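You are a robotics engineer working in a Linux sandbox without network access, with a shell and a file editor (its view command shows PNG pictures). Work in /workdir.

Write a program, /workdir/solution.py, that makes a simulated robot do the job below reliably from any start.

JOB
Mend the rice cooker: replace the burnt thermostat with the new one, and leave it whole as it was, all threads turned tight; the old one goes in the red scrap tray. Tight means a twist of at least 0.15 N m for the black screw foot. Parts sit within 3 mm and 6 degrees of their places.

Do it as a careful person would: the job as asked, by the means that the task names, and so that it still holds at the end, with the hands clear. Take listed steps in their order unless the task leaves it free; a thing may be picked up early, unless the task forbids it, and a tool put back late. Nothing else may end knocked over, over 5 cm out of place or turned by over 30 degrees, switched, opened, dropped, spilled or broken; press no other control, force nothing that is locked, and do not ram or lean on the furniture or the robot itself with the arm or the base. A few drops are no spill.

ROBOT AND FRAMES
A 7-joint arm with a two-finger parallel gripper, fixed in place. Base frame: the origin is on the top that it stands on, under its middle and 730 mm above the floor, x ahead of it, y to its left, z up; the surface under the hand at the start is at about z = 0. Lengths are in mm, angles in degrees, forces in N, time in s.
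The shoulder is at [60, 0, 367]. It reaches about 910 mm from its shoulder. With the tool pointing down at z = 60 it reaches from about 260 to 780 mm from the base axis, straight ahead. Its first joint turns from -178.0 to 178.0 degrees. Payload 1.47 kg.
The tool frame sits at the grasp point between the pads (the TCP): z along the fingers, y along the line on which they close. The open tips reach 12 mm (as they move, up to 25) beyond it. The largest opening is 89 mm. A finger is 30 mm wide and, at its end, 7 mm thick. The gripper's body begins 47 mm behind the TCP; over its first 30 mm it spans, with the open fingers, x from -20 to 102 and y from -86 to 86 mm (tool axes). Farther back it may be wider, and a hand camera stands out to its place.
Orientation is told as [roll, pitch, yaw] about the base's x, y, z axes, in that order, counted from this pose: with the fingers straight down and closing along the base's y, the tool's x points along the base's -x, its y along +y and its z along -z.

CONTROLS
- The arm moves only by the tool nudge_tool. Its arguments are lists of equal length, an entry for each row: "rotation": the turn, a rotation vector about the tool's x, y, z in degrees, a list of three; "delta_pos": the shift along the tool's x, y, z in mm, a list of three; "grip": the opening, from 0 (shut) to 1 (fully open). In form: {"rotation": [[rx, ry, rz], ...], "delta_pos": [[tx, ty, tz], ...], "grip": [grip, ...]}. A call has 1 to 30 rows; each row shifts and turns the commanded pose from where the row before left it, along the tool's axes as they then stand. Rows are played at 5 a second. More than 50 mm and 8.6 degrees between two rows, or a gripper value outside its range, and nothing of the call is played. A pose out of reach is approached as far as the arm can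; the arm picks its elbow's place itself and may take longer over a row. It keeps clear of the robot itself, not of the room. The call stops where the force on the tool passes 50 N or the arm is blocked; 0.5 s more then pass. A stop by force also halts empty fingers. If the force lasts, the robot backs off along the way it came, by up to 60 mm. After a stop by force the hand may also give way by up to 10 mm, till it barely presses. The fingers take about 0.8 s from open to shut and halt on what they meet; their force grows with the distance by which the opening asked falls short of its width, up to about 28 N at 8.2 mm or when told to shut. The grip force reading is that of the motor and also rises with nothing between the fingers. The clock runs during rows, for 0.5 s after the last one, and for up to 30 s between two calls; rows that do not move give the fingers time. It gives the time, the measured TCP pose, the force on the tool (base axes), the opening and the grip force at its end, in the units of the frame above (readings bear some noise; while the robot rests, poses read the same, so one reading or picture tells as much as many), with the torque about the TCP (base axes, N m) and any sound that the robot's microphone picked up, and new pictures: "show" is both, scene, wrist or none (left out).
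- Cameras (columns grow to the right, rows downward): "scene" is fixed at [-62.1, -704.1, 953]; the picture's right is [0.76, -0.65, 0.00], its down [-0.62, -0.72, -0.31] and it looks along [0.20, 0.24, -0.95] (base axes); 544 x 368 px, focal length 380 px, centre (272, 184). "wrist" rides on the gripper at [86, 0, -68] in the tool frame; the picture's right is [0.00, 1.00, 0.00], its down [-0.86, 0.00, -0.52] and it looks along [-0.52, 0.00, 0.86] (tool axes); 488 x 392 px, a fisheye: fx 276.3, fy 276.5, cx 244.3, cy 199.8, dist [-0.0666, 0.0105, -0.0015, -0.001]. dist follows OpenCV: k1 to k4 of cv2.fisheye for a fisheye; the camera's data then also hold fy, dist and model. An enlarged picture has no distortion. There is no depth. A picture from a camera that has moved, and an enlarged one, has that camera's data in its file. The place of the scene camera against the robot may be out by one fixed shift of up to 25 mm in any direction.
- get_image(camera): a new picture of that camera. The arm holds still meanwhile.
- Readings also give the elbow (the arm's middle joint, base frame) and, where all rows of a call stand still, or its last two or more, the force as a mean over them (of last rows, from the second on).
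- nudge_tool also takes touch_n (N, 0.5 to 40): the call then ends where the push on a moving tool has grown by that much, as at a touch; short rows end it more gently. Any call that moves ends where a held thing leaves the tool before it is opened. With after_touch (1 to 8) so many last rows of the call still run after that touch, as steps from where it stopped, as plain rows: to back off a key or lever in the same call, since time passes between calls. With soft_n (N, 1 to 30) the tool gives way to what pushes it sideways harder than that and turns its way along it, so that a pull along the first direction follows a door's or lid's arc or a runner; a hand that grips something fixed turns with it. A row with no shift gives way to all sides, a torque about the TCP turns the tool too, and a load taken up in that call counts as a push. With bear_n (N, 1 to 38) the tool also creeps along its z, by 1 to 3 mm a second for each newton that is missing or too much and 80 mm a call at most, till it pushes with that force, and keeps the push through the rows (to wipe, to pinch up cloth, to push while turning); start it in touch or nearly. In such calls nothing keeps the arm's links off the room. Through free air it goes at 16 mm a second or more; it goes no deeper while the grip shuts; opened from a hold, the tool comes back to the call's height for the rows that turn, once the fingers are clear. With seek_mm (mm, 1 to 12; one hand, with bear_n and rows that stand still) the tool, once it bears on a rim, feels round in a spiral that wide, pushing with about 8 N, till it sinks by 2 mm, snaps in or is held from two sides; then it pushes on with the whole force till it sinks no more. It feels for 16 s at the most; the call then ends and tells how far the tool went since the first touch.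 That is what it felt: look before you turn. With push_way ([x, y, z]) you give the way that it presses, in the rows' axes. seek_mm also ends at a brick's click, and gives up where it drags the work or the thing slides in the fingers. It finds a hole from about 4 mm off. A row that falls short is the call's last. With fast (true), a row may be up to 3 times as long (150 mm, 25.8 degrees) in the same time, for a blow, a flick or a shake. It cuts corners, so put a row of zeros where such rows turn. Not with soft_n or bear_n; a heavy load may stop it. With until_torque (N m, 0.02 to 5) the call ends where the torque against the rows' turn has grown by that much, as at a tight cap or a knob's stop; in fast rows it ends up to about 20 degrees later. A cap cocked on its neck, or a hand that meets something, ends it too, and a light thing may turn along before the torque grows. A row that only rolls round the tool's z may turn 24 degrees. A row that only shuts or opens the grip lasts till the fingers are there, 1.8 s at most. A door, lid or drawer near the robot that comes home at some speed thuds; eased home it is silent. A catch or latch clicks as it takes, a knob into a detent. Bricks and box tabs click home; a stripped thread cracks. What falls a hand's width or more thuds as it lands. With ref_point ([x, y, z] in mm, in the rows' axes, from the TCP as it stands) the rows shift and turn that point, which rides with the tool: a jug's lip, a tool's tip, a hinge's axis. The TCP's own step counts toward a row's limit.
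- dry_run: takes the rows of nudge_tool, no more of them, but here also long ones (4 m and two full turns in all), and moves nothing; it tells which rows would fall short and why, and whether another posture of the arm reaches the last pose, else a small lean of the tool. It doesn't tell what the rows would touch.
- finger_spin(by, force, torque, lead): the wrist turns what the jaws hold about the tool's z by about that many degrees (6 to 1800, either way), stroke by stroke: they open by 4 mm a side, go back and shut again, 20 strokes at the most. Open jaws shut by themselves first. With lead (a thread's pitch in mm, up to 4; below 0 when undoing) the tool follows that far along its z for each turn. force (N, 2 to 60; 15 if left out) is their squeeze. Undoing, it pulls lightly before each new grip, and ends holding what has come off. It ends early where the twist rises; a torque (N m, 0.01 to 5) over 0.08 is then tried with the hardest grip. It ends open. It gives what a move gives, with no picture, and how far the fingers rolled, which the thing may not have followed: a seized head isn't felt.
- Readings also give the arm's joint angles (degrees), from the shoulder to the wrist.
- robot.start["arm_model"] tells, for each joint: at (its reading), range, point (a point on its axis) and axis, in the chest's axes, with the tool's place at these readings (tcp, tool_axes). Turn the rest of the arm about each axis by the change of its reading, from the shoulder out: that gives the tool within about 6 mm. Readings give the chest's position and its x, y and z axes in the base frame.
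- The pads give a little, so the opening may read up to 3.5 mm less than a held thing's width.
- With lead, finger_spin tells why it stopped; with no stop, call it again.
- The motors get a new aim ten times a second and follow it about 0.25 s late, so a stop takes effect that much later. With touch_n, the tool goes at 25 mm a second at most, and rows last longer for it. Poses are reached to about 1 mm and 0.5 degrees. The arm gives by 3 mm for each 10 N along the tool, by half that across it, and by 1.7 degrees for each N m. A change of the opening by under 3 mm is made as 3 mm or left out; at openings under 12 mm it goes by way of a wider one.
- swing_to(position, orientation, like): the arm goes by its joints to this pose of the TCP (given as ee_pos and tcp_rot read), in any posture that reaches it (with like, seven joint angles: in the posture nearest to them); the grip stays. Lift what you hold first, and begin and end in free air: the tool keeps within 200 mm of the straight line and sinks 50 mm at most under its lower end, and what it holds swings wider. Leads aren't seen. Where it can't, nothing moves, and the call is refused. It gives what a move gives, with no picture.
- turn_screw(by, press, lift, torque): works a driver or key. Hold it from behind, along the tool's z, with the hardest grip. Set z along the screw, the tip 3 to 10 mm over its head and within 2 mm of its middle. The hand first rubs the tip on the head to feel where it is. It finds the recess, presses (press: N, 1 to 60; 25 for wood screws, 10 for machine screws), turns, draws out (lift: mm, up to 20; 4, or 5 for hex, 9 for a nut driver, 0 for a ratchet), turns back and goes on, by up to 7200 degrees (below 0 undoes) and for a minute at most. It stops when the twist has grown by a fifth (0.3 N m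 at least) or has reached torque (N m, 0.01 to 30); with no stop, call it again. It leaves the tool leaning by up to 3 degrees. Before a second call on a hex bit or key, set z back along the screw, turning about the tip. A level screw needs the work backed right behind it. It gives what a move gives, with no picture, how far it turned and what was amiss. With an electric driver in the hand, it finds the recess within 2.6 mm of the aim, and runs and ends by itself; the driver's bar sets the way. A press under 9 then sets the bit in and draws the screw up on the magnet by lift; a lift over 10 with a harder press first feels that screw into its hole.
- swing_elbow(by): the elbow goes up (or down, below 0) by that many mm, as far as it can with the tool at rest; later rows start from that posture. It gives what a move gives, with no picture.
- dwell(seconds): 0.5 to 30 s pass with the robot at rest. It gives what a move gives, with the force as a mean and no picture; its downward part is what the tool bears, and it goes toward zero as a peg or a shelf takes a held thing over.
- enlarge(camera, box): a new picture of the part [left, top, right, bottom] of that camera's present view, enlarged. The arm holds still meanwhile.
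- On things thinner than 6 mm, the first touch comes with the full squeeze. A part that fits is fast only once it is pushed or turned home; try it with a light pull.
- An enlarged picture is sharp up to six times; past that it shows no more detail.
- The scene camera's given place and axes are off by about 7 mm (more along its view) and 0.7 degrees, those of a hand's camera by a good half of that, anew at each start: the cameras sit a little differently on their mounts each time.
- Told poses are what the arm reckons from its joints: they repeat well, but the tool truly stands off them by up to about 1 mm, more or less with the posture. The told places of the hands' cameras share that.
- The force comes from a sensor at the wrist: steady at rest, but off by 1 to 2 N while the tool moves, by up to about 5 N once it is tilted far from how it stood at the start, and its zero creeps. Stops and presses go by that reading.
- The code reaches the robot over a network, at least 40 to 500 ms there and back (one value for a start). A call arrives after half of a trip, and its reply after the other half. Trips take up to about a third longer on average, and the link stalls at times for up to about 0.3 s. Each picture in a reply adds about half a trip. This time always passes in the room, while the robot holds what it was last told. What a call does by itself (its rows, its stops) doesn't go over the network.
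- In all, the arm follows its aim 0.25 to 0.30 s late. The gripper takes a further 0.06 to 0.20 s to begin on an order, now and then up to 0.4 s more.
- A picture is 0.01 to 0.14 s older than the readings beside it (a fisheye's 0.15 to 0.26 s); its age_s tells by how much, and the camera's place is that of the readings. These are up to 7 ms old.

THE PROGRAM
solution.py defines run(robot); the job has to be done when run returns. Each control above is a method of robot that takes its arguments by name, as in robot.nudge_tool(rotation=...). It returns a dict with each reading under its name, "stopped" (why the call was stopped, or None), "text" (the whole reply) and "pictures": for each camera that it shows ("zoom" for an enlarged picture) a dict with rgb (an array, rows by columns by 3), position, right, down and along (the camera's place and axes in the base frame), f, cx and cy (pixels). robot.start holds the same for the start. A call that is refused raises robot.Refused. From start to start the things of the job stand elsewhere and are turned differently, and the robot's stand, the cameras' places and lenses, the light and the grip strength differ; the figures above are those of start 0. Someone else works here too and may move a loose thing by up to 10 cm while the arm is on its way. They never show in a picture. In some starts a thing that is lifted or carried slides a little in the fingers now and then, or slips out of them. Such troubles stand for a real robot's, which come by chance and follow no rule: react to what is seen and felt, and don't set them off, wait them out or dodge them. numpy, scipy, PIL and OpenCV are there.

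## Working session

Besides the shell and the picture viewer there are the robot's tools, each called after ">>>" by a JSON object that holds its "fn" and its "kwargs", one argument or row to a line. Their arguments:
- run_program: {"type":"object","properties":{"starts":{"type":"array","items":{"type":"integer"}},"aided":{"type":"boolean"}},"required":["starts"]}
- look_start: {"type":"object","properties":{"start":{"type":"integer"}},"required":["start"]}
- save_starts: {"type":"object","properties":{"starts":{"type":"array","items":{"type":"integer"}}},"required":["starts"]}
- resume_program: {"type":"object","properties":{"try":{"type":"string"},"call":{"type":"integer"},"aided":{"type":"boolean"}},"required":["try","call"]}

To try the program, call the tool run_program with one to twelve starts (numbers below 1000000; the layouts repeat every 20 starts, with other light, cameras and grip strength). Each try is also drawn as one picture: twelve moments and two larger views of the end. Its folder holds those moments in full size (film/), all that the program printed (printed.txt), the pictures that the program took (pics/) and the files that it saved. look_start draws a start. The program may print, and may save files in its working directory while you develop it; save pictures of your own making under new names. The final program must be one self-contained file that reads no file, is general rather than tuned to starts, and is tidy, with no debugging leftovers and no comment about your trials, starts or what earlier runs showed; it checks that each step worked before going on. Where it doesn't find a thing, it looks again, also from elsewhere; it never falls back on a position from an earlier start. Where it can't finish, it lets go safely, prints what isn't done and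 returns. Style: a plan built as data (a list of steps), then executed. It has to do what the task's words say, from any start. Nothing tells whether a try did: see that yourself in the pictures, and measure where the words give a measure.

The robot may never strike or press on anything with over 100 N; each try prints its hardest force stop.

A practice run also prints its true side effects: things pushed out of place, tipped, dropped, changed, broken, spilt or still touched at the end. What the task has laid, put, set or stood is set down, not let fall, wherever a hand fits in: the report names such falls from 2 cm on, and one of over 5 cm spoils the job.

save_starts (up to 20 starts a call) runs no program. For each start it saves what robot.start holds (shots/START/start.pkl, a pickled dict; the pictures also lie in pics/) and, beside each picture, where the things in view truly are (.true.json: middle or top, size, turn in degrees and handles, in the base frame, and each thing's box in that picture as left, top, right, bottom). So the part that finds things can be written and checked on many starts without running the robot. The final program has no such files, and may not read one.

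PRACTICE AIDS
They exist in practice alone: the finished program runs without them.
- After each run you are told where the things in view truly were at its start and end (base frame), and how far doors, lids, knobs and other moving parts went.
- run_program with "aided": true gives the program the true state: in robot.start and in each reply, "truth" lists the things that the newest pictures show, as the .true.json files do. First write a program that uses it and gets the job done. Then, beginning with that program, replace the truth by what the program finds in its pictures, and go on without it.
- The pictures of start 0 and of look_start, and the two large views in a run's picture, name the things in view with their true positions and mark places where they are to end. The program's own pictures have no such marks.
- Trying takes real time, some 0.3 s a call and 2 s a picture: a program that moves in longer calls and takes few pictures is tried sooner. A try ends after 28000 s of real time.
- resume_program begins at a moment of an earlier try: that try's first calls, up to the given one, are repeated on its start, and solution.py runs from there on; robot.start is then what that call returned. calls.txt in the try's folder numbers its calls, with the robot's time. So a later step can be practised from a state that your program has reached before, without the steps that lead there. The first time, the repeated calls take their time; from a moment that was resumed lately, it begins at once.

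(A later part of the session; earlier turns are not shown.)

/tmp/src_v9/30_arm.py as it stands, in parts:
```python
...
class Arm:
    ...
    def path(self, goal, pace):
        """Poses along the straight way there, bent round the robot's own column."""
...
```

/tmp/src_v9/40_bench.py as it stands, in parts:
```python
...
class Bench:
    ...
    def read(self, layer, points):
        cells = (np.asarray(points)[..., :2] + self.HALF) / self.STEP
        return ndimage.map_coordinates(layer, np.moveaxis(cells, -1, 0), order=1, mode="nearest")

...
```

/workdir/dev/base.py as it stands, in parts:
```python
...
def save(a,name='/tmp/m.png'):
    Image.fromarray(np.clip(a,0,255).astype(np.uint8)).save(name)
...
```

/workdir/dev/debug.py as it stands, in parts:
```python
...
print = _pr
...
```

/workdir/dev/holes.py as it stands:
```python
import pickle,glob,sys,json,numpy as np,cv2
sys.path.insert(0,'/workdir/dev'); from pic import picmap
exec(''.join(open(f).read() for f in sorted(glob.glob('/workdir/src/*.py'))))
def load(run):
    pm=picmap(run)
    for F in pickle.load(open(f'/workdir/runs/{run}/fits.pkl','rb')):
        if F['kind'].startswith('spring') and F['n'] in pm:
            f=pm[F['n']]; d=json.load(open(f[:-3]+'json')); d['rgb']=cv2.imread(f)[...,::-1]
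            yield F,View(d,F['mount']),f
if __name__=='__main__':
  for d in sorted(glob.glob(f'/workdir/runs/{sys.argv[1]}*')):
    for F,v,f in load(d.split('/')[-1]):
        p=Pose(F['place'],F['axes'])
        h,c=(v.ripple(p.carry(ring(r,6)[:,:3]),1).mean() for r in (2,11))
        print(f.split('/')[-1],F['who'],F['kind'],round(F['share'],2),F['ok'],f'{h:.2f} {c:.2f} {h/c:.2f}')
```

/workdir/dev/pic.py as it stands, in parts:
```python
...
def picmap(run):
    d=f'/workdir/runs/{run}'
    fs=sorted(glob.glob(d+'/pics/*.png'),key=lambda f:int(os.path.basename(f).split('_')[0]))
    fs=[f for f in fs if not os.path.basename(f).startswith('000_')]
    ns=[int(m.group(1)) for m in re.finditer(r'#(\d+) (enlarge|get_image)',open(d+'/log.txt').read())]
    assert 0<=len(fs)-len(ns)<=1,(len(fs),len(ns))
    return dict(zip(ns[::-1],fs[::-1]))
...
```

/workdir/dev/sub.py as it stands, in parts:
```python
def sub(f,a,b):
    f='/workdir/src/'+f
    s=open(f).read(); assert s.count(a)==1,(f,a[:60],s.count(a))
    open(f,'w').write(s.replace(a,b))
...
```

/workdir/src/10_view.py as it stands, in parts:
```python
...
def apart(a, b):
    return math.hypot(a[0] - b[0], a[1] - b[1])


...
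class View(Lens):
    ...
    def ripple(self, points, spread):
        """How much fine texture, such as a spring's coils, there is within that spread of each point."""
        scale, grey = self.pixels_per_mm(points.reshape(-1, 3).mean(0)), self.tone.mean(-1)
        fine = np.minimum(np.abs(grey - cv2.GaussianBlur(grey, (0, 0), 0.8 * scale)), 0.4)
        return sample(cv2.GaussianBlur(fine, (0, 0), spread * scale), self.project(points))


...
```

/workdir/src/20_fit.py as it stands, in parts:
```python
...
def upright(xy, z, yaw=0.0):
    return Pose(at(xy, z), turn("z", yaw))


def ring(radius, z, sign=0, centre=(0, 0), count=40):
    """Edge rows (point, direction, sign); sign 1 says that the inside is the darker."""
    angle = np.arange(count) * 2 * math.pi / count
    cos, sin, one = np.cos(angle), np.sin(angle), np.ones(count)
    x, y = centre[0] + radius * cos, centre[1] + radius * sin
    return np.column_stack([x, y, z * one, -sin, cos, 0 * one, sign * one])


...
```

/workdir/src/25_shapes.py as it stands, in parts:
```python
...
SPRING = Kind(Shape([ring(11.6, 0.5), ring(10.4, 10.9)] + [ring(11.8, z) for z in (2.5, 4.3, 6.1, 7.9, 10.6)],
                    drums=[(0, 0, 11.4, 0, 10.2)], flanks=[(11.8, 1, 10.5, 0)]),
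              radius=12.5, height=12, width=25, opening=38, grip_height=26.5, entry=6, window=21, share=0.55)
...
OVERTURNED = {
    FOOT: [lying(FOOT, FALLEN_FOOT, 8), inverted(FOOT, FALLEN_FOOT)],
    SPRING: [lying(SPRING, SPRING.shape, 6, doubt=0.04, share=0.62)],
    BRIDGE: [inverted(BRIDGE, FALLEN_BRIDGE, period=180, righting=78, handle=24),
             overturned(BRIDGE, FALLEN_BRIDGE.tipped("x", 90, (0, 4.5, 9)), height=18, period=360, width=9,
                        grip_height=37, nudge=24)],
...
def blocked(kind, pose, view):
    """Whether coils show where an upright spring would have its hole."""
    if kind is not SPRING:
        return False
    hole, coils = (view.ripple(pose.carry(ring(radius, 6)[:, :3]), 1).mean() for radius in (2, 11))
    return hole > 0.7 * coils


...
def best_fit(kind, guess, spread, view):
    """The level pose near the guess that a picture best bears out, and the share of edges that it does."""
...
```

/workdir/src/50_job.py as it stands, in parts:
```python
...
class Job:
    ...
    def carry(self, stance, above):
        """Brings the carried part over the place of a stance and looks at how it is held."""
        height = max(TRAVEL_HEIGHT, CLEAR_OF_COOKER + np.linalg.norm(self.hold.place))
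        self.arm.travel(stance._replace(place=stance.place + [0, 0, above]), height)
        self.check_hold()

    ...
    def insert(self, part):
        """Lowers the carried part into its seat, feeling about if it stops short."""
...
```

```bash
cd /workdir && cat src/10_view.py | sed -n 1,156p; cat > /tmp/h2.py <<'EOF'
import sys; sys.path.insert(0,'/workdir/dev')
from holes import *
from multiprocessing import Pool
def one(d):
    out=[]
    for F,v,f in load(d):
        if F['who'] not in('sight',) or not F['truth']: continue
        t=[t for t in F['truth'] if t['name'].endswith('spring') or 'spring' in t['name']]
        if not t: continue
        t=t[0]; c=np.array(t.get('centre',t.get('top')))
        if c[2]>15 or apart(c,F['place'])>18: continue
        g=upright(c,0,0)
        r=[best_fit(k,g,12,v) for k in (SPRING,OVERTURNED[SPRING][0])]
        p=r[0][0]
        h,cc=(v.ripple(p.carry(ring(rr,6)[:,:3]),1).mean() for rr in (2,11))
        ob=math.degrees(math.atan2(apart(v.place,c),v.place[2]-c[2]))
        out.append(f"{d} #{F['n']} tilt {t.get('tilt')} z {c[2]} up {r[0][1]:.2f} ly {r[1][1]:.2f} ratio {h/cc:.2f} obl {ob:.0f} dist {np.linalg.norm(v.place-c):.0f} err {apart(p.place,c):.1f}")
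    return out
ds=[d.split('/')[-1] for d in sorted(glob.glob('/workdir/runs/047*'))]
with Pool(6) as P:
    for o in P.map(one,ds):
        print('\n'.join(o))
EOF
python /tmp/h2.py > /tmp/h2.txt; sort -k4,4n -k12,12n /tmp/h2.txt
```

```text
# ---------------------------------------------------------------- geometry


def turn(axis, degrees):
    return Rotation.from_euler(axis, degrees, degrees=True).as_matrix()


def heading(degrees):
    return np.array([math.cos(math.radians(degrees)), math.sin(math.radians(degrees)), 0.0])


def wrap(angle, period=360.0):
    return (angle + period / 2) % period - period / 2


def at(xy, z):
    return np.array([xy[0], xy[1], z], float)


def apart(a, b):
    return math.hypot(a[0] - b[0], a[1] - b[1])


def distances(points, xy):
    """How far each point is from that place, seen from above."""
    return np.linalg.norm(points[..., :2] - xy[:2], axis=-1)


def sample(image, uv):
    """Bilinear look-up at an array of pixel places."""
    flat = np.clip(uv.reshape(-1, 2), -1e4, 1e4).astype(np.float32)
    count = len(flat)
    flat = np.concatenate([flat, np.zeros((-count % 1024, 2), np.float32)]).reshape(-1, 1024, 2)
    out = cv2.remap(image, flat, None, cv2.INTER_LINEAR, borderMode=cv2.BORDER_REPLICATE)
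    return out.reshape(flat.shape[0] * 1024, -1)[:count].reshape(uv.shape[:-1] + image.shape[2:])


class Lens:
    """A camera at one place: maps base-frame points to pixels."""

    def __init__(self, data, size, mount=None):
        self.told_place = np.array(data["position"], float)
        self.told_axes = np.array([data["right"], data["down"], data["along"]], float).T
        self.focal = np.array([data["f"], data.get("fy", data["f"])])
        self.centre = np.array([data["cx"], data["cy"]]) - 0.5
        self.dist = data.get("dist") if data.get("model") == "fisheye" else None
        self.size = np.array(size)
        self.remount(np.zeros(6) if mount is None else mount)

    def remount(self, mount):
        """Corrects the told pose by a shift (mm) and a turn (degrees) in the camera's axes."""
        self.place = self.told_place + self.told_axes @ mount[:3]
        self.axes = self.told_axes @ Rotation.from_rotvec(mount[3:], degrees=True).as_matrix()

    def project(self, points):
        q = (points - self.place) @ self.axes
        if self.dist is None:
            scale = 1 / np.maximum(q[..., 2], 1e-3)
        else:
            off = np.maximum(np.hypot(q[..., 0], q[..., 1]), 1e-9)
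            angle = np.minimum(np.arctan2(off, q[..., 2]), 1.5)
            scale = angle * np.polyval([*self.dist[::-1], 1], angle ** 2) / off
        return q[..., :2] * scale[..., None] * self.focal + self.centre

    def inside(self, uv, rim=2):
        ok = np.all((uv > rim) & (uv < self.size - 1 - rim), axis=-1)
        if self.dist is not None:
            ok &= np.linalg.norm(uv - self.centre, axis=-1) < FISHEYE_RADIUS
        return ok

    def pixels_per_mm(self, point):
        return self.focal[0] / np.linalg.norm(point - self.place)


class View(Lens):
    """A picture with its camera; `blind` is where the hand covers it."""

    def __init__(self, picture, mount=None, hand=()):
        self.rgb = np.asarray(picture["rgb"], np.float32)[..., :3]
        super().__init__(picture, self.rgb.shape[1::-1], mount)
        self.blind = np.zeros(self.rgb.shape[:2], np.uint8)
        for corners in hand:
            outline = cv2.convexHull(np.clip(self.project(corners), -4000, 4000).astype(np.int32))
            cv2.fillConvexPoly(self.blind, outline, 255)
        self.smooth = cv2.GaussianBlur(self.rgb, (0, 0), 1.0)
        self.tone = np.sqrt(self.smooth + 4)
        self.grain = 3 * float(np.median(np.sqrt((np.diff(self.tone, axis=1) ** 2).mean(-1)))) + 0.01

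    def slack(self, point):
        """How many pixels an edge may lie off its shape."""
        return max(0.8, 0.3 * self.pixels_per_mm(point))

    def sees(self, uv):
        return self.inside(uv) & (sample(self.blind, uv) == 0)

    def flatten(self, grid):
        """The colours of a grid of base-frame points, and which of them are in sight."""
        uv = self.project(grid)
        return sample(self.smooth, uv), self.sees(uv)

    def ripple(self, points, spread):
        """How much fine texture, such as a spring's coils, there is within that spread of each point."""
        scale, grey = self.pixels_per_mm(points.reshape(-1, 3).mean(0)), self.tone.mean(-1)
        fine = np.minimum(np.abs(grey - cv2.GaussianBlur(grey, (0, 0), 0.8 * scale)), 0.4)
        return sample(cv2.GaussianBlur(fine, (0, 0), spread * scale), self.project(points))


def plane(centre, half, step, z):
    """A level grid of points, indexed [x, y]."""
    line = np.arange(-half, half + step / 2, step)
    x, y = np.meshgrid(centre[0] + line, centre[1] + line, indexing="ij")
    return np.dstack([x, y, np.full_like(x, z, float)])


def peaks(score, count, spacing):
    """Indices of the highest well-separated local maxima."""
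    top = score == ndimage.maximum_filter(score, size=2 * int(spacing) + 1)
    found = np.argwhere(top & (score > 0))
    return [tuple(i) for i in found[np.argsort(-score[tuple(found.T)])[:count]]]


def cooker_guesses(view):
    """Places where a picture shows a pale disc with three dark feet: (match, place, yaw), best first."""
    step = 4.0
    grid = plane((0, 0), 900, step, FOOT_SEAT + 8)
    colour, seen = view.flatten(grid)
    grey = np.where(seen, np.sqrt(colour[..., :2].mean(-1)), 8).astype(np.float32)
    patch = plane((0, 0), 84, step, 0)
    disc = (np.linalg.norm(patch, axis=-1) < 82).astype(np.float32)
    count = disc.sum()
    mean = cv2.filter2D(grey, -1, disc) / count
    spread = np.sqrt(np.maximum(cv2.filter2D(grey * grey, -1, disc) / count - mean ** 2, 0)) + 0.3
    matches = []
    for yaw in range(0, 120, 6):
        feet = np.min([np.linalg.norm(patch - STUD_CIRCLE * heading(yaw + k), axis=-1) for k in (0, 120, 240)], 0)
        mask = np.clip((feet - 14) / step + 0.5, 0, 1)
        mask = (mask - mask[disc > 0].mean()) / mask[disc > 0].std() * disc
        matches.append(cv2.filter2D(grey, -1, mask.astype(np.float32)) / count / spread)
    best = np.max(matches, 0) * seen * (mean > np.percentile(grey[seen], 40))
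    return [(best[i], grid[i][:2], 6.0 * np.argmax([m[i] for m in matches])) for i in peaks(best, 3, 20)]


def bare_table(view):
    """The pixels that show bare table: the largest plain stretch, and others like it."""
    level = np.log(cv2.GaussianBlur(view.rgb, (0, 0), 1.3) + 12)
    slope = np.sqrt(sum(np.gradient(level, axis=axis) ** 2 for axis in (0, 1)).mean(-1))
    pixels = np.dstack(np.indices(slope.shape)[::-1]).astype(float)
    plain = (slope < 0.016) & view.inside(pixels) & (view.blind == 0) & (view.smooth.mean(-1) > 35)
    plain = cv2.morphologyEx(plain.astype(np.uint8), cv2.MORPH_OPEN, np.ones((5, 5), np.uint8))
    count, labels, stats, _ = cv2.connectedComponentsWithStats(plain, connectivity=4)
    if count < 2:
        return plain
    large = [k for k in 1 + np.argsort(-stats[1:, cv2.CC_STAT_AREA]) if stats[k, cv2.CC_STAT_AREA] > 2500]
    tones = [np.median(level[labels == k], axis=0) for k in large]
    alike = [k for k, tone in zip(large, tones) if np.ptp(tone - tones[0]) < 0.06 and (tone - tones[0]).mean() > -0.5]
    return cv2.dilate(np.isin(labels, alike).astype(np.uint8), np.ones((3, 3), np.uint8))



047_start309 #305 tilt 0 z 10.0 up 0.70 ly 0.45 ratio 0.10 obl 12 dist 398 err 1.8
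047_start309 #307 tilt 0 z 10.0 up 0.67 ly 0.36 ratio 0.11 obl 12 dist 398 err 1.7
047_start311 #539 tilt 0 z 6.0 up 0.55 ly 0.31 ratio 0.20 obl 11 dist 395 err 1.9
047_start307 #418 tilt 0 z 6.0 up 0.91 ly 0.73 ratio 0.21 obl 31 dist 178 err 0.8
047_start309 #601 tilt 0 z 10.0 up 0.82 ly 0.57 ratio 0.21 obl 22 dist 178 err 1.6
047_start311 #541 tilt 0 z 6.0 up 0.68 ly 0.38 ratio 0.21 obl 12 dist 397 err 1.2
047_start300 #558 tilt 0 z 6.0 up 0.65 ly 0.42 ratio 0.23 obl 13 dist 407 err 0.5
047_start306 #420 tilt 0 z 6.0 up 0.91 ly 0.68 ratio 0.24 obl 30 dist 164 err 1.0
047_start309 #585 tilt 0 z 10.0 up 0.64 ly 0.70 ratio 0.26 obl 31 dist 170 err 2.6
047_start302 #599 tilt 0 z 6.0 up 0.93 ly 0.69 ratio 0.28 obl 30 dist 177 err 0.9
047_start309 #581 tilt 0 z 10.0 up 0.69 ly 0.41 ratio 0.28 obl 13 dist 398 err 0.6
047_start301 #376 tilt 0 z 6.0 up 0.92 ly 0.69 ratio 0.29 obl 30 dist 180 err 0.6
047_start301 #592 tilt 0 z 6.0 up 0.92 ly 0.70 ratio 0.29 obl 30 dist 181 err 0.6
047_start307 #349 tilt 0 z 6.0 up 0.88 ly 0.69 ratio 0.29 obl 31 dist 179 err 1.5
047_start309 #579 tilt 0 z 10.0 up 0.65 ly 0.36 ratio 0.29 obl 13 dist 397 err 0.4
047_start307 #557 tilt 0 z 6.0 up 0.94 ly 0.67 ratio 0.33 obl 30 dist 177 err 0.8
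047_start301 #314 tilt 0 z 6.0 up 0.71 ly 0.38 ratio 0.35 obl 11 dist 408 err 0.9
047_start301 #585 tilt 0 z 6.0 up 0.60 ly 0.47 ratio 0.35 obl 10 dist 406 err 1.8
047_start301 #316 tilt 0 z 6.0 up 0.61 ly 0.42 ratio 0.36 obl 13 dist 411 err 1.3
047_start301 #480 tilt 0 z 6.0 up 0.90 ly 0.68 ratio 0.37 obl 29 dist 180 err 1.0
047_start301 #583 tilt 0 z 6.0 up 0.71 ly 0.41 ratio 0.50 obl 10 dist 406 err 1.5
047_start300 #555 tilt 0 z 6.0 up 0.81 ly 0.54 ratio 0.51 obl 35 dist 485 err 1.1
047_start304 #384 tilt 0 z 6.0 up 0.80 ly 0.61 ratio 0.51 obl 30 dist 172 err 0.8
047_start309 #301 tilt 0 z 10.0 up 0.67 ly 0.44 ratio 0.51 obl 12 dist 398 err 3.6
047_start311 #323 tilt 0 z 6.0 up 0.66 ly 0.30 ratio 0.51 obl 12 dist 396 err 1.0
047_start311 #431 tilt 0 z 6.0 up 0.79 ly 0.59 ratio 0.53 obl 33 dist 171 err 2.6
047_start309 #299 tilt 0 z 10.0 up 0.65 ly 0.42 ratio 0.54 obl 19 dist 412 err 1.5
047_start309 #571 tilt 0 z 10.0 up 0.53 ly 0.58 ratio 0.54 obl 40 dist 162 err 4.0
047_start300 #562 tilt 0 z 6.0 up 0.90 ly 0.65 ratio 0.56 obl 30 dist 177 err 1.0
047_start305 #700 tilt 0 z 6.0 up 0.71 ly 0.44 ratio 0.56 obl 25 dist 432 err 0.6
047_start305 #498 tilt 0 z 6.0 up 0.80 ly 0.54 ratio 0.59 obl 30 dist 175 err 1.2
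047_start305 #702 tilt 0 z 6.0 up 0.67 ly 0.47 ratio 0.62 obl 20 dist 416 err 1.5
047_start305 #669 tilt 0 z 6.0 up 0.81 ly 0.66 ratio 0.63 obl 30 dist 172 err 1.2
047_start305 #706 tilt 0 z 6.0 up 0.86 ly 0.74 ratio 0.63 obl 30 dist 172 err 0.6
047_start300 #522 tilt 0 z 6.0 up 0.85 ly 0.76 ratio 0.64 obl 30 dist 178 err 0.8
047_start307 #399 tilt 0 z 6.0 up 0.91 ly 0.72 ratio 0.71 obl 32 dist 179 err 0.8
047_start311 #548 tilt 0 z 6.0 up 0.90 ly 0.56 ratio 0.75 obl 40 dist 160 err 0.1
047_start311 #399 tilt 0 z 6.0 up 0.86 ly 0.72 ratio 0.91 obl 47 dist 152 err 1.1
047_start311 #321 tilt 0 z 6.0 up 0.59 ly 0.25 ratio 1.13 obl 7 dist 390 err 9.6
047_start311 #535 tilt 0 z 6.0 up 0.60 ly 0.33 ratio 1.28 obl 12 dist 396 err 9.4
047_start309 #1131 tilt 90 z 12.0 up 0.35 ly 0.32 ratio 0.59 obl 14 dist 402 err 9.0
047_start309 #927 tilt 90 z 12.0 up 0.34 ly 0.42 ratio 0.62 obl 33 dist 461 err 7.4
047_start309 #708 tilt 90 z 12.0 up 0.33 ly 0.29 ratio 1.03 obl 5 dist 388 err 7.8
047_start309 #1072 tilt 90 z 12.0 up 0.35 ly 0.25 ratio 1.10 obl 5 dist 388 err 7.4
047_start309 #950 tilt 90 z 12.0 up 0.40 ly 0.30 ratio 1.14 obl 5 dist 388 err 7.1
047_start309 #1193 tilt 90 z 12.0 up 0.34 ly 0.29 ratio 1.16 obl 5 dist 390 err 7.1
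047_start309 #822 tilt 90 z 12.0 up 0.34 ly 0.28 ratio 1.20 obl 6 dist 389 err 7.2
047_start309 #687 tilt 90 z 12.0 up 0.40 ly 0.37 ratio 2.10 obl 33 dist 459 err 4.4
047_start309 #1050 tilt 90 z 12.0 up 0.36 ly 0.36 ratio 2.37 obl 32 dist 461 err 5.0
047_start309 #1051 tilt 90 z 12.0 up 0.36 ly 0.38 ratio 2.46 obl 32 dist 461 err 4.8
047_start309 #928 tilt 90 z 12.0 up 0.40 ly 0.31 ratio 2.48 obl 33 dist 461 err 4.7
047_start309 #802 tilt 90 z 12.0 up 0.36 ly 0.33 ratio 2.62 obl 33 dist 461 err 10.0
047_start309 #1172 tilt 90 z 12.0 up 0.35 ly 0.34 ratio 3.21 obl 33 dist 461 err 4.1
047_start309 #801 tilt 90 z 12.0 up 0.36 ly 0.35 ratio 3.85 obl 33 dist 461 err 4.0
047_start311 #597 tilt 180 z 6.0 up 0.71 ly 0.35 ratio 0.36 obl 14 dist 399 err 1.7
047_start311 #599 tilt 180 z 6.0 up 0.73 ly 0.35 ratio 0.37 obl 12 dist 396 err 1.5
047_start311 #622 tilt 180 z 6.0 up 0.83 ly 0.68 ratio 0.57 obl 32 dist 171 err 0.4
047_start311 #603 tilt 180 z 6.0 up 0.81 ly 0.65 ratio 0.73 obl 30 dist 166 err 1.2
```

```bash
cd /workdir && python - <<'EOF'
exec(open('/workdir/dev/sub.py').read())
sub('25_shapes.py','return hole > 0.7 * coils','return hole > coils')
EOF
for s in 304 306 308; do echo == $s; grep -v '^   #' runs/047_start$s/log.txt | grep 'sight_fallen\|!!' | cut -c1-200 | tail -32 | head -14; done; cat dev/m2.py dev/pic.py
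```

```text
== 304
  SEE sight_fallen bridge-side #641 share 0.54 red -0.00 NO [225.88 -424.85 8.92] yaw -0.6 lean 3.4 TRUE [240.0, -321.0, 82.0] z0 72.0 yaw -107.0 tilt 50
  SEE sight_fallen bridge #646 share 0.43 red 0.61 NO [153.26 -345.05 32.15] yaw 90.1 lean 5.2 TRUE [240.0, -321.0, 82.0] z0 72.0 yaw -107.0 tilt 50
  SEE sight_fallen bridge-side #650 share 0.39 red 0.08 NO [160.04 -347.38 21.57] yaw -90.1 lean 6.4 TRUE [240.0, -321.0, 82.0] z0 72.0 yaw -107.0 tilt 50
!! clip_on bridge: it is nowhere to be seen
  SEE sight_fallen bridge #662 share 0.37 red 0.06 NO [187.63 -327.92 72.00] yaw 87.5 lean 0.0 TRUE [240.0, -321.0, 82.0] z0 72.0 yaw -107.0 tilt 50
  SEE sight_fallen bridge-side #752 share 0.46 red 0.08 NO [173.64 -284.15 23.50] yaw 61.2 lean 0.0 TRUE [240.0, -321.0, 82.0] z0 72.0 yaw -107.0 tilt 50
  SEE sight_fallen bridge #756 share 0.24 red 0.19 NO [290.05 -414.59 23.50] yaw 13.8 lean 0.0 TRUE [240.0, -321.0, 82.0] z0 72.0 yaw -107.0 tilt 50
  SEE sight_fallen bridge #761 share 0.25 red -0.00 NO [134.02 -385.14 6.50] yaw 73.3 lean 0.0 TRUE [240.0, -321.0, 82.0] z0 72.0 yaw -107.0 tilt 50
!! clip_on bridge: it is nowhere to be seen
  SEE sight_fallen bridge #773 share 0.45 red 0.21 NO [237.04 -320.96 90.18] yaw 73.4 lean 5.5 TRUE [240.0, -321.0, 82.0] z0 72.0 yaw -107.0 tilt 50
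  SEE sight_fallen bridge #777 share 0.48 red 0.74 NO [239.35 -312.48 68.61] yaw 72.7 lean 12.7 TRUE [240.0, -321.0, 82.0] z0 72.0 yaw -107.0 tilt 50
  SEE sight_fallen bridge-side #865 share 0.57 red 0.09 NO [170.46 -294.97 10.24] yaw 88.5 lean 6.1 TRUE [240.0, -321.0, 82.0] z0 72.0 yaw -107.0 tilt 50
  SEE sight_fallen bridge #869 share 0.36 red 0.02 NO [167.79 -290.05 25.71] yaw 87.9 lean 11.0 TRUE [240.0, -321.0, 82.0] z0 72.0 yaw -107.0 tilt 50
  SEE sight_fallen bridge-side #874 share 0.48 red 0.01 NO [155.75 -344.40 15.00] yaw -92.1 lean 0.0 TRUE [240.0, -321.0, 82.0] z0 72.0 yaw -107.0 tilt 50
== 306
  SEE sight_fallen bridge-side #686 share 0.60 red -0.03 NO [299.30 -475.46 6.50] yaw 0.1 lean 0.0 TRUE [215.0, -330.0, 88.0] z0 70.0 yaw 51.0 tilt 110
!! clip_on bridge: it is nowhere to be seen
  SEE sight_fallen bridge-inv #698 share 0.48 red 0.45 NO [223.22 -336.47 90.00] yaw 57.4 lean 0.0 TRUE [215.0, -330.0, 88.0] z0 70.0 yaw 51.0 tilt 110
  SEE sight_fallen bridge-side #702 share 0.50 red 0.83 NO [218.83 -332.63 79.61] yaw 51.4 lean 10.0 TRUE [215.0, -330.0, 88.0] z0 70.0 yaw 51.0 tilt 110
  SEE sight_fallen bridge-inv #789 share 0.41 red 0.14 NO [193.91 -326.69 31.00] yaw 56.4 lean 0.0 TRUE [215.0, -330.0, 88.0] z0 70.0 yaw 51.0 tilt 110
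  SEE sight_fallen bridge #793 share 0.26 red 0.45 NO [347.67 -419.73 15.00] yaw 94.1 lean 0.0 TRUE [215.0, -330.0, 88.0] z0 70.0 yaw 51.0 tilt 110
  SEE sight_fallen bridge-side #798 share 0.45 red -0.03 NO [255.66 -482.12 3.66] yaw -0.0 lean 1.0 TRUE [215.0, -330.0, 88.0] z0 70.0 yaw 51.0 tilt 110
  SEE sight_fallen bridge-side #802 share 0.43 red -0.09 NO [271.93 -473.02 20.76] yaw -0.0 lean 8.1 TRUE [215.0, -330.0, 88.0] z0 70.0 yaw 51.0 tilt 110
!! clip_on bridge: it is nowhere to be seen
  SEE sight_fallen bridge-side #814 share 0.57 red 0.80 NO [211.05 -324.77 76.98] yaw -127.3 lean 7.7 TRUE [215.0, -330.0, 88.0] z0 70.0 yaw 51.0 tilt 110
  SEE sight_fallen bridge #818 share 0.34 red 0.81 NO [215.45 -328.87 72.00] yaw 48.4 lean 0.0 TRUE [215.0, -330.0, 88.0] z0 70.0 yaw 51.0 tilt 110
  SEE sight_fallen bridge-side #907 share 0.53 red 0.09 NO [219.05 -301.17 18.16] yaw -127.6 lean 7.7 TRUE [215.0, -330.0, 88.0] z0 70.0 yaw 51.0 tilt 110
  SEE sight_fallen bridge #911 share 0.29 red 0.30 NO [218.99 -299.04 22.59] yaw 0.6 lean 2.8 TRUE [215.0, -330.0, 88.0] z0 70.0 yaw 51.0 tilt 110
  SEE sight_fallen bridge-side #916 share 0.50 red 0.58 NO [293.59 -484.44 23.50] yaw -0.6 lean 0.0 TRUE [215.0, -330.0, 88.0] z0 70.0 yaw 51.0 tilt 110
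== 308
!! take_off bridge: it is nowhere to be seen
  SEE sight_fallen bridge #393 share 0.47 red 1.15 NO [224.72 -299.22 78.53] yaw 10.7 lean 1.8 TRUE [225.0, -300.0, 90.0] z0 78.0 yaw 10.0 tilt 38
  SEE sight_fallen bridge-inv #397 share 0.56 red 0.80 NO [225.72 -297.82 79.32] yaw 9.9 lean 1.7 TRUE [225.0, -300.0, 90.0] z0 78.0 yaw 10.0 tilt 38
  SEE sight_fallen bridge-side #486 share 0.56 red -0.01 NO [203.96 -375.71 33.26] yaw 0.1 lean 0.7 TRUE [225.0, -300.0, 90.0] z0 78.0 yaw 10.0 tilt 38
  SEE sight_fallen bridge-side #490 share 0.51 red -0.02 NO [191.63 -375.63 6.50] yaw -0.0 lean 0.0 TRUE [225.0, -300.0, 90.0] z0 78.0 yaw 10.0 tilt 38
  SEE sight_fallen bridge #495 share 0.45 red 0.61 NO [104.96 -302.72 31.00] yaw 90.0 lean 0.0 TRUE [225.0, -300.0, 90.0] z0 78.0 yaw 10.0 tilt 38
  SEE sight_fallen bridge #499 share 0.21 red 0.00 NO [106.57 -280.96 23.50] yaw 89.1 lean 0.0 TRUE [225.0, -300.0, 90.0] z0 78.0 yaw 10.0 tilt 38
!! take_off bridge: it is nowhere to be seen
  SEE sight_fallen bridge-inv #511 share 0.54 red 0.64 NO [226.85 -297.82 82.92] yaw 10.1 lean 2.5 TRUE [225.0, -300.0, 90.0] z0 78.0 yaw 10.0 tilt 38
  SEE sight_fallen bridge #515 share 0.38 red 0.81 NO [226.11 -298.58 81.00] yaw 8.2 lean 0.0 TRUE [225.0, -300.0, 90.0] z0 78.0 yaw 10.0 tilt 38
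  SEE sight_fallen bridge-side #605 share 0.49 red 0.06 NO [173.71 -366.40 16.56] yaw 180.0 lean 3.3 TRUE [225.0, -300.0, 90.0] z0 78.0 yaw 10.0 tilt 38
  SEE sight_fallen bridge #609 share 0.29 red 0.50 NO [178.07 -369.56 23.50] yaw -0.1 lean 0.0 TRUE [225.0, -300.0, 90.0] z0 78.0 yaw 10.0 tilt 38
  SEE sight_fallen bridge #614 share 0.23 red 0.01 NO [74.65 -270.00 15.00] yaw 115.7 lean 0.0 TRUE [225.0, -300.0, 90.0] z0 78.0 yaw 10.0 tilt 38
!! take_off bridge: it is nowhere to be seen
"""m2.py RUN COLS SIZE N...: montage of the pictures with these numbers."""
from PIL import Image, ImageDraw
import glob,sys
run,cols,s=sys.argv[1],int(sys.argv[2]),int(sys.argv[3])
fs=[f for n in sys.argv[4:] for f in glob.glob(f'/workdir/runs/{run}*/pics/{int(n):03d}_*.png')]
M=Image.new('RGB',(s*cols,s*((len(fs)+cols-1)//cols))); d=ImageDraw.Draw(M)
for i,f in enumerate(fs):
    im=Image.open(f).convert('RGB'); im.thumbnail((s,s)); M.paste(im,((i%cols)*s,(i//cols)*s)); d.text(((i%cols)*s+3,(i//cols)*s+3),f.split('/')[-1],fill=(255,255,0))
M.save('/tmp/m.png')
import glob,re,sys,os
def picmap(run):
    d=f'/workdir/runs/{run}'
    fs=sorted(glob.glob(d+'/pics/*.png'),key=lambda f:int(os.path.basename(f).split('_')[0]))
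    fs=[f for f in fs if not os.path.basename(f).startswith('000_')]
    ns=[int(m.group(1)) for m in re.finditer(r'#(\d+) (enlarge|get_image)',open(d+'/log.txt').read())]
    assert 0<=len(fs)-len(ns)<=1,(len(fs),len(ns))
    return dict(zip(ns[::-1],fs[::-1]))
if __name__=='__main__':
    m=picmap(sys.argv[1]); print(' '.join(m[int(n)] for n in sys.argv[2:]))
```

```bash
cd /workdir && cat > dev/m3.py <<'EOF'
"""m3.py COLS SIZE RUN:LOGN...: montage by log numbers."""
import sys; sys.path.insert(0,'/workdir/dev')
from pic import picmap
from PIL import Image, ImageDraw
cols,s=int(sys.argv[1]),int(sys.argv[2]); fs=[]
for a in sys.argv[3:]:
    r,ns=a.split(':'); pm=picmap(r)
    fs+=[(pm[int(n)],f'{r[-3:]} #{n}') for n in ns.split(',')]
M=Image.new('RGB',(s*cols,s*((len(fs)+cols-1)//cols))); d=ImageDraw.Draw(M)
for i,(f,l) in enumerate(fs):
    im=Image.open(f).convert('RGB'); im.thumbnail((s,s)); M.paste(im,((i%cols)*s,(i//cols)*s)); d.text(((i%cols)*s+3,(i//cols)*s+3),l,fill=(255,255,0))
M.save('/tmp/m.png')
EOF
python dev/m3.py 3 480 047_start304:775,777,773 047_start306:700,702,814 047_start308:395,397,511
```

```text
(no output)
```

View /tmp/m.png

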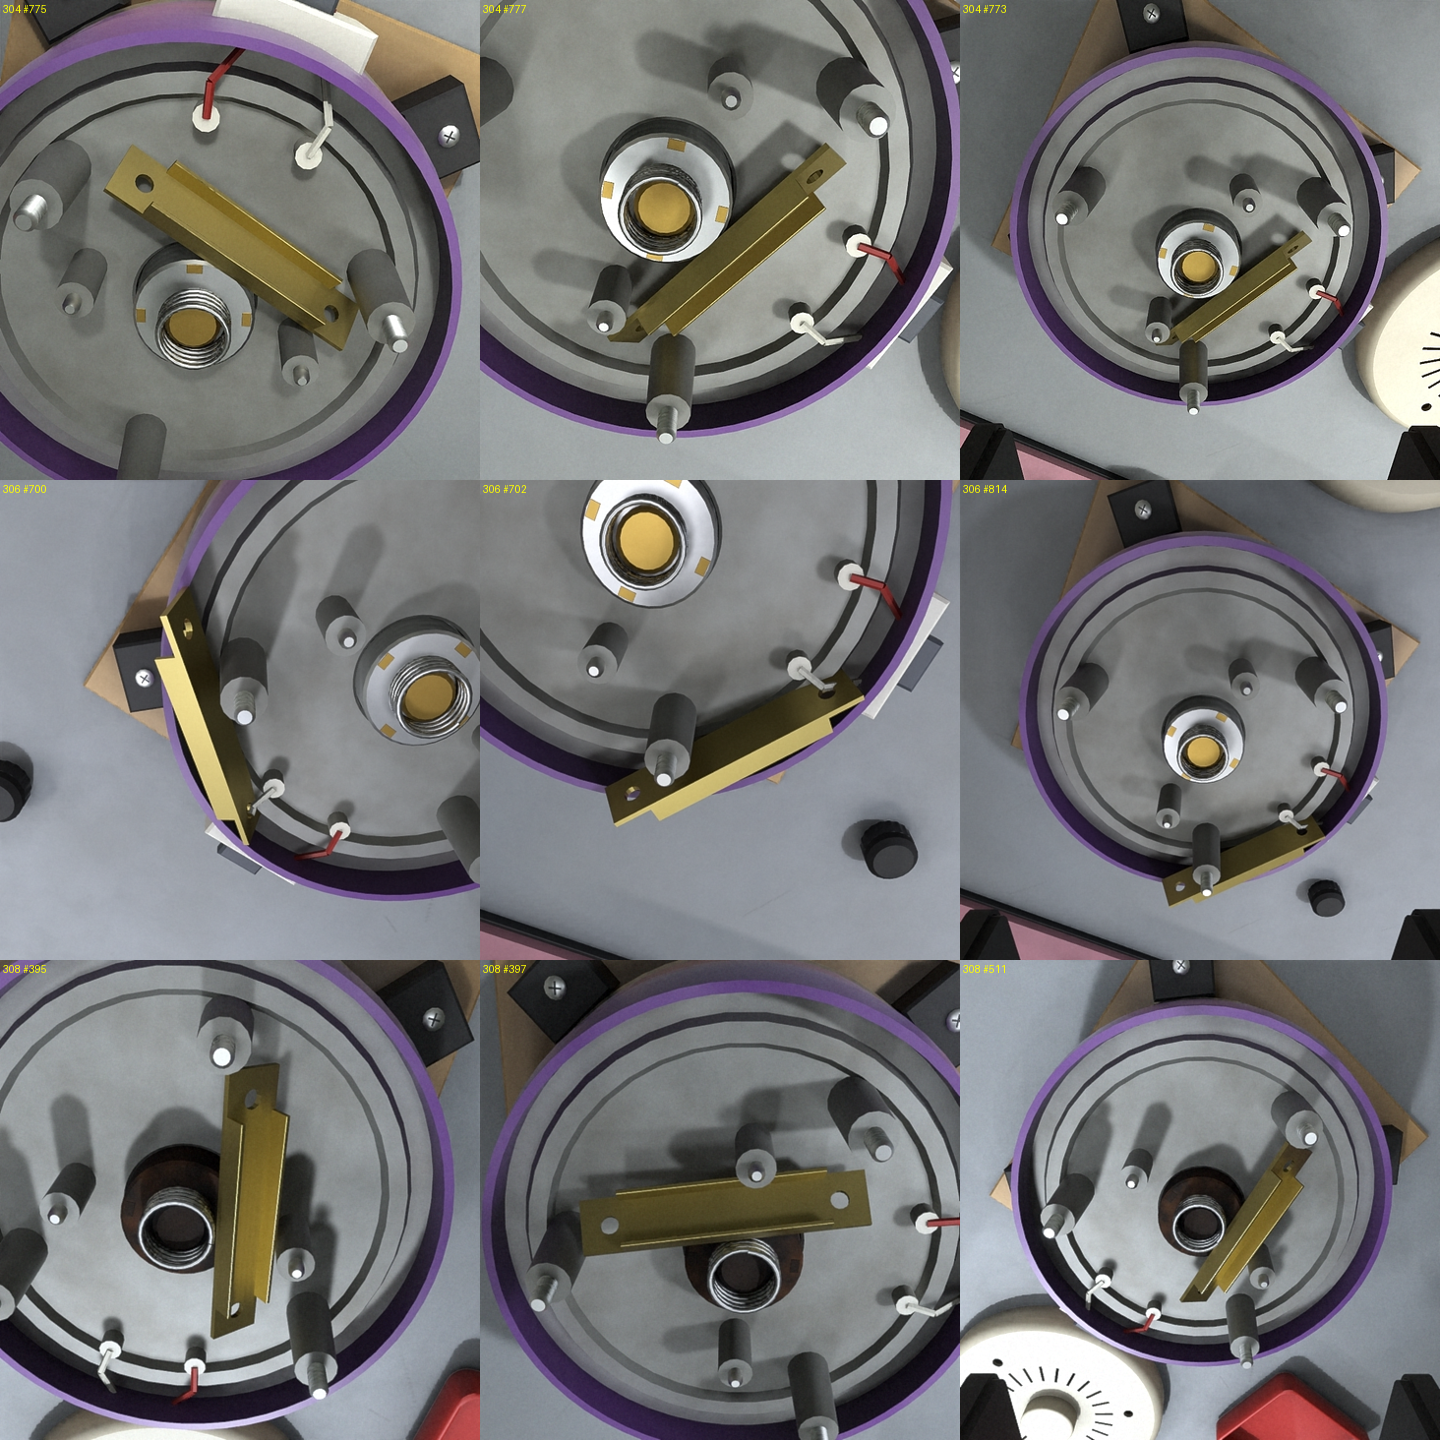

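```bash
cd /workdir && for s in 310 307 300 303 305; do echo == $s; grep -v '^   #' runs/047_start$s/log.txt | awk '/LET GO|left the/{buf=""} {buf=buf"\n"$0} END{print buf}' | grep -v 'share 0\.[0-3]. .*NO\|alts\|COOKER' | cut -c1-190 | head -22; done
```

```text
== 310

!! scrap burnt thermostat: LET GO at 70 from the middle, z 190
 > recover []
 > scrap ['burnt thermostat']
  SEE sight tray #311 share 0.62 red 0.84 ok [676.26 226.25 0.00] yaw 41.8 lean 0.0 TRUE [677.0, 227.0, 4.0] z0 0 yaw 41.0 tilt None
 > retrieve ['burnt thermostat']
 > hunt ['burnt thermostat']
  SEE sight new-lying #330 share 0.42 red 0.03 NO [696.17 -18.06 0.00] yaw -83.8 lean 0.0 TRUE [683.0, 102.0, 14.0] z0 0.0 yaw 88.0 tilt 0
  SEE sight burnt #383 share 0.41 red 0.05 NO [337.94 97.37 0.00] yaw 132.0 lean 0.0 TRUE [420.0, 223.0, 91.0] z0 63.0 yaw 81.0 tilt 133
  SEE sight burnt #401 share 0.40 red 0.65 NO [354.33 262.82 0.00] yaw 161.4 lean 0.0 TRUE [420.0, 223.0, 91.0] z0 63.0 yaw 81.0 tilt 133
  SEE sight new-lying #406 share 0.41 red 0.09 NO [372.83 190.07 0.00] yaw -87.0 lean 0.0 TRUE [420.0, 223.0, 91.0] z0 63.0 yaw 81.0 tilt 133
 > retrieve ['burnt thermostat']
  SEE sight_fallen new-lying #416 share 0.51 red 0.13 NO [513.53 326.06 22.76] yaw 90.3 lean 1.3 TRUE [420.0, 223.0, 91.0] z0 63.0 yaw 81.0 tilt 133
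  SEE sight_fallen new-lying #420 share 0.44 red 0.36 NO [509.79 326.63 30.28] yaw 89.9 lean 2.6 TRUE [420.0, 223.0, 91.0] z0 63.0 yaw 81.0 tilt 133
 > retrieve ['burnt thermostat']
  SEE sight_fallen new-lying #425 share 0.45 red 0.49 NO [466.25 96.34 22.88] yaw -96.0 lean 0.3 TRUE [420.0, 223.0, 91.0] z0 63.0 yaw 81.0 tilt 133
!! scrap burnt thermostat: it is nowhere to be seen
 > recover []
 > scrap ['burnt thermostat']
  SEE sight tray #434 share 0.79 red 0.90 ok [669.80 234.93 0.00] yaw 41.8 lean 0.0 TRUE [677.0, 227.0, 4.0] z0 0 yaw 41.0 tilt None
 > retrieve ['burnt thermostat']
 > hunt ['burnt thermostat']
== 307

!! clip_on bridge: LET GO at 211 from the middle, z 179
 > recover []
 > clip_on ['bridge']
 > take_off ['bridge']
 > retrieve ['bridge']
 > hunt ['bridge']
  SEE sight bridge-inv #604 share 0.69 red 0.62 ok [369.56 -272.28 0.00] yaw 134.7 lean 0.0 TRUE [369.0, -271.0, 5.0] z0 0.0 yaw -46.0 tilt 180
  SEE sight bridge-inv #606 share 0.87 red 0.62 ok [369.41 -272.34 0.00] yaw 134.7 lean 0.0 TRUE [369.0, -271.0, 5.0] z0 0.0 yaw -46.0 tilt 180
 > put_in ['spring']
  SEE in_cooker spring #609 share 0.92 red 0.88 ok [217.41 -380.43 85.64] yaw 90.4 lean 1.1 TRUE [217.0, -380.0, 92.0] z0 86.0 yaw 23.0 tilt 0
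  SEATED True [0.34 -0.15 -0.36] yaw 0.0 lean 1.1
  SEE sight bridge-inv #613 share 0.81 red 0.66 ok [369.42 -271.26 0.00] yaw 134.7 lean 0.0 TRUE [369.0, -271.0, 5.0] z0 0.0 yaw -46.0 tilt 180
 > turn_over ['bridge']
  TURNPLACE [-7.74 -580.77 0.00] yaw 153.3 lean 0.0 roll 110 clear [9, 5]
 > pick ['bridge']
  HOLD bridge-inv #622 share 0.86 hold [0.14 0.06 27.54] change [0.02 0.06 -0.26] rot [-0.0 -0.7 -0.5] world [-6.32 -581.06 35.36] yaw 154.1 lean 0.9 TRUE [-7.0, -580.0, 40.0] z0 35.0 yaw -2
 > release []
  SEE sight bridge-inv #632 share 0.85 red 0.02 NO [-7.37 -581.18 0.00] yaw 153.6 lean 0.0 TRUE [-7.0, -580.0, 5.0] z0 0.0 yaw -27.0 tilt 180
  SEE sight bridge-inv #634 share 0.85 red 0.00 NO [-7.38 -581.18 0.00] yaw 153.5 lean 0.0 TRUE [-7.0, -580.0, 5.0] z0 0.0 yaw -27.0 tilt 180
  SEE sight bridge-side #635 share 0.53 red 1.82 NO [51.68 -664.02 0.00] yaw 104.1 lean 0.0 TRUE [-7.0, -580.0, 5.0] z0 0.0 yaw -27.0 tilt 180
 > hunt ['bridge']
== 300

!! clip_on bridge: LET GO at 101 from the middle, z 180
 > recover []
 > clip_on ['bridge']
 > take_off ['bridge']
 > retrieve ['bridge']
 > hunt ['bridge']
  SEE sight bridge #613 share 0.52 red 0.60 NO [158.07 -494.87 0.00] yaw 21.7 lean 0.0 TRUE [157.0, -495.0, 7.0] z0 0.0 yaw -159.0 tilt 5
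  SEE sight bridge-inv #618 share 0.53 red 0.68 NO [155.66 -494.47 0.00] yaw 20.5 lean 0.0 TRUE [157.0, -495.0, 7.0] z0 0.0 yaw -159.0 tilt 5
  SEE sight bridge #620 share 0.42 red 1.73 NO [288.23 -677.09 0.00] yaw 22.6 lean 0.0 TRUE [157.0, -495.0, 7.0] z0 0.0 yaw -159.0 tilt 5
  SEE sight bridge #624 share 0.67 red 0.64 ok [157.06 -495.26 0.00] yaw 20.8 lean 0.0 TRUE [157.0, -495.0, 7.0] z0 0.0 yaw -159.0 tilt 5
  SEE sight bridge #626 share 0.63 red 0.62 ok [157.14 -495.08 0.00] yaw 21.2 lean 0.0 TRUE [157.0, -495.0, 7.0] z0 0.0 yaw -159.0 tilt 5
 > put_in ['spring']
  SEE in_cooker spring #629 share 0.93 red 0.89 ok [217.03 -380.43 85.90] yaw 90.2 lean 1.2 TRUE [216.0, -380.0, 92.0] z0 86.0 yaw 31.0 tilt 0
  SEATED True [0.20 -0.06 -0.10] yaw 0.0 lean 1.2
!! clip_on bridge: the hand can't get at it
 > recover []
 > make_room ['bridge']
 > clip_on ['bridge']
 > take_off ['bridge']
 > put_in ['spring']
  SEE in_cooker spring #635 share 0.90 red 0.85 ok [216.68 -380.81 87.24] yaw 90.2 lean 1.2 TRUE [216.0, -380.0, 92.0] z0 86.0 yaw 31.0 tilt 0
== 303

!! scrap burnt thermostat: LET GO at 137 from the middle, z 190
 > recover []
 > scrap ['burnt thermostat']
  SEE sight tray #366 share 0.97 red 0.83 ok [712.43 -262.71 0.00] yaw 173.7 lean 0.0 TRUE [713.0, -262.0, 4.0] z0 0 yaw 174.0 tilt None
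 > retrieve ['burnt thermostat']
 > hunt ['burnt thermostat']
  SEE sight new-lying #382 share 0.83 red 0.80 ok [734.29 -386.41 0.00] yaw -93.9 lean 0.0 TRUE [734.0, -388.0, 20.0] z0 -7.0 yaw 177.0 tilt 90
  SEE sight new-lying #385 share 0.73 red 0.59 ok [733.75 -386.19 0.00] yaw -93.5 lean 0.0 TRUE [734.0, -388.0, 20.0] z0 -7.0 yaw 177.0 tilt 90
!! scrap burnt thermostat: the hand can't get at it
 > recover []
 > make_room ['burnt thermostat']
 > scrap ['burnt thermostat']
  SEE sight tray #390 share 0.83 red 0.94 ok [711.55 -262.63 0.00] yaw 173.8 lean 0.0 TRUE [713.0, -262.0, 4.0] z0 0 yaw 174.0 tilt None
!! scrap burnt thermostat: the hand can't get at it
 > recover []
 > make_room ['burnt thermostat']
 > scrap ['burnt thermostat']
  SEE sight tray #396 share 0.88 red 1.01 ok [711.75 -262.57 0.00] yaw 173.8 lean 0.0 TRUE [713.0, -262.0, 4.0] z0 0 yaw 174.0 tilt None
!! scrap burnt thermostat: the hand can't get at it
 > recover []
 > make_room ['burnt thermostat']
== 305

!! put_in shell: LET GO at 66 from the middle, z 200
 > recover []
 > put_in ['shell']
  SEATED False [-65.81 0.38 91.00] yaw -14.5 lean 0.0
 > retrieve ['shell']
 > hunt ['shell']
 > retrieve ['shell']
!! put_in shell: it is nowhere to be seen
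 > recover []
 > put_in ['shell']
  SEATED False [-65.55 0.19 91.00] yaw -14.5 lean 0.0
 > retrieve ['shell']
 > hunt ['shell']
 > retrieve ['shell']
!! put_in shell: it is nowhere to be seen
 > recover []
 > put_in ['shell']
  SEATED False [-65.64 0.60 91.00] yaw -14.5 lean 0.0
 > retrieve ['shell']
 > hunt ['shell']
 > retrieve ['shell']
```

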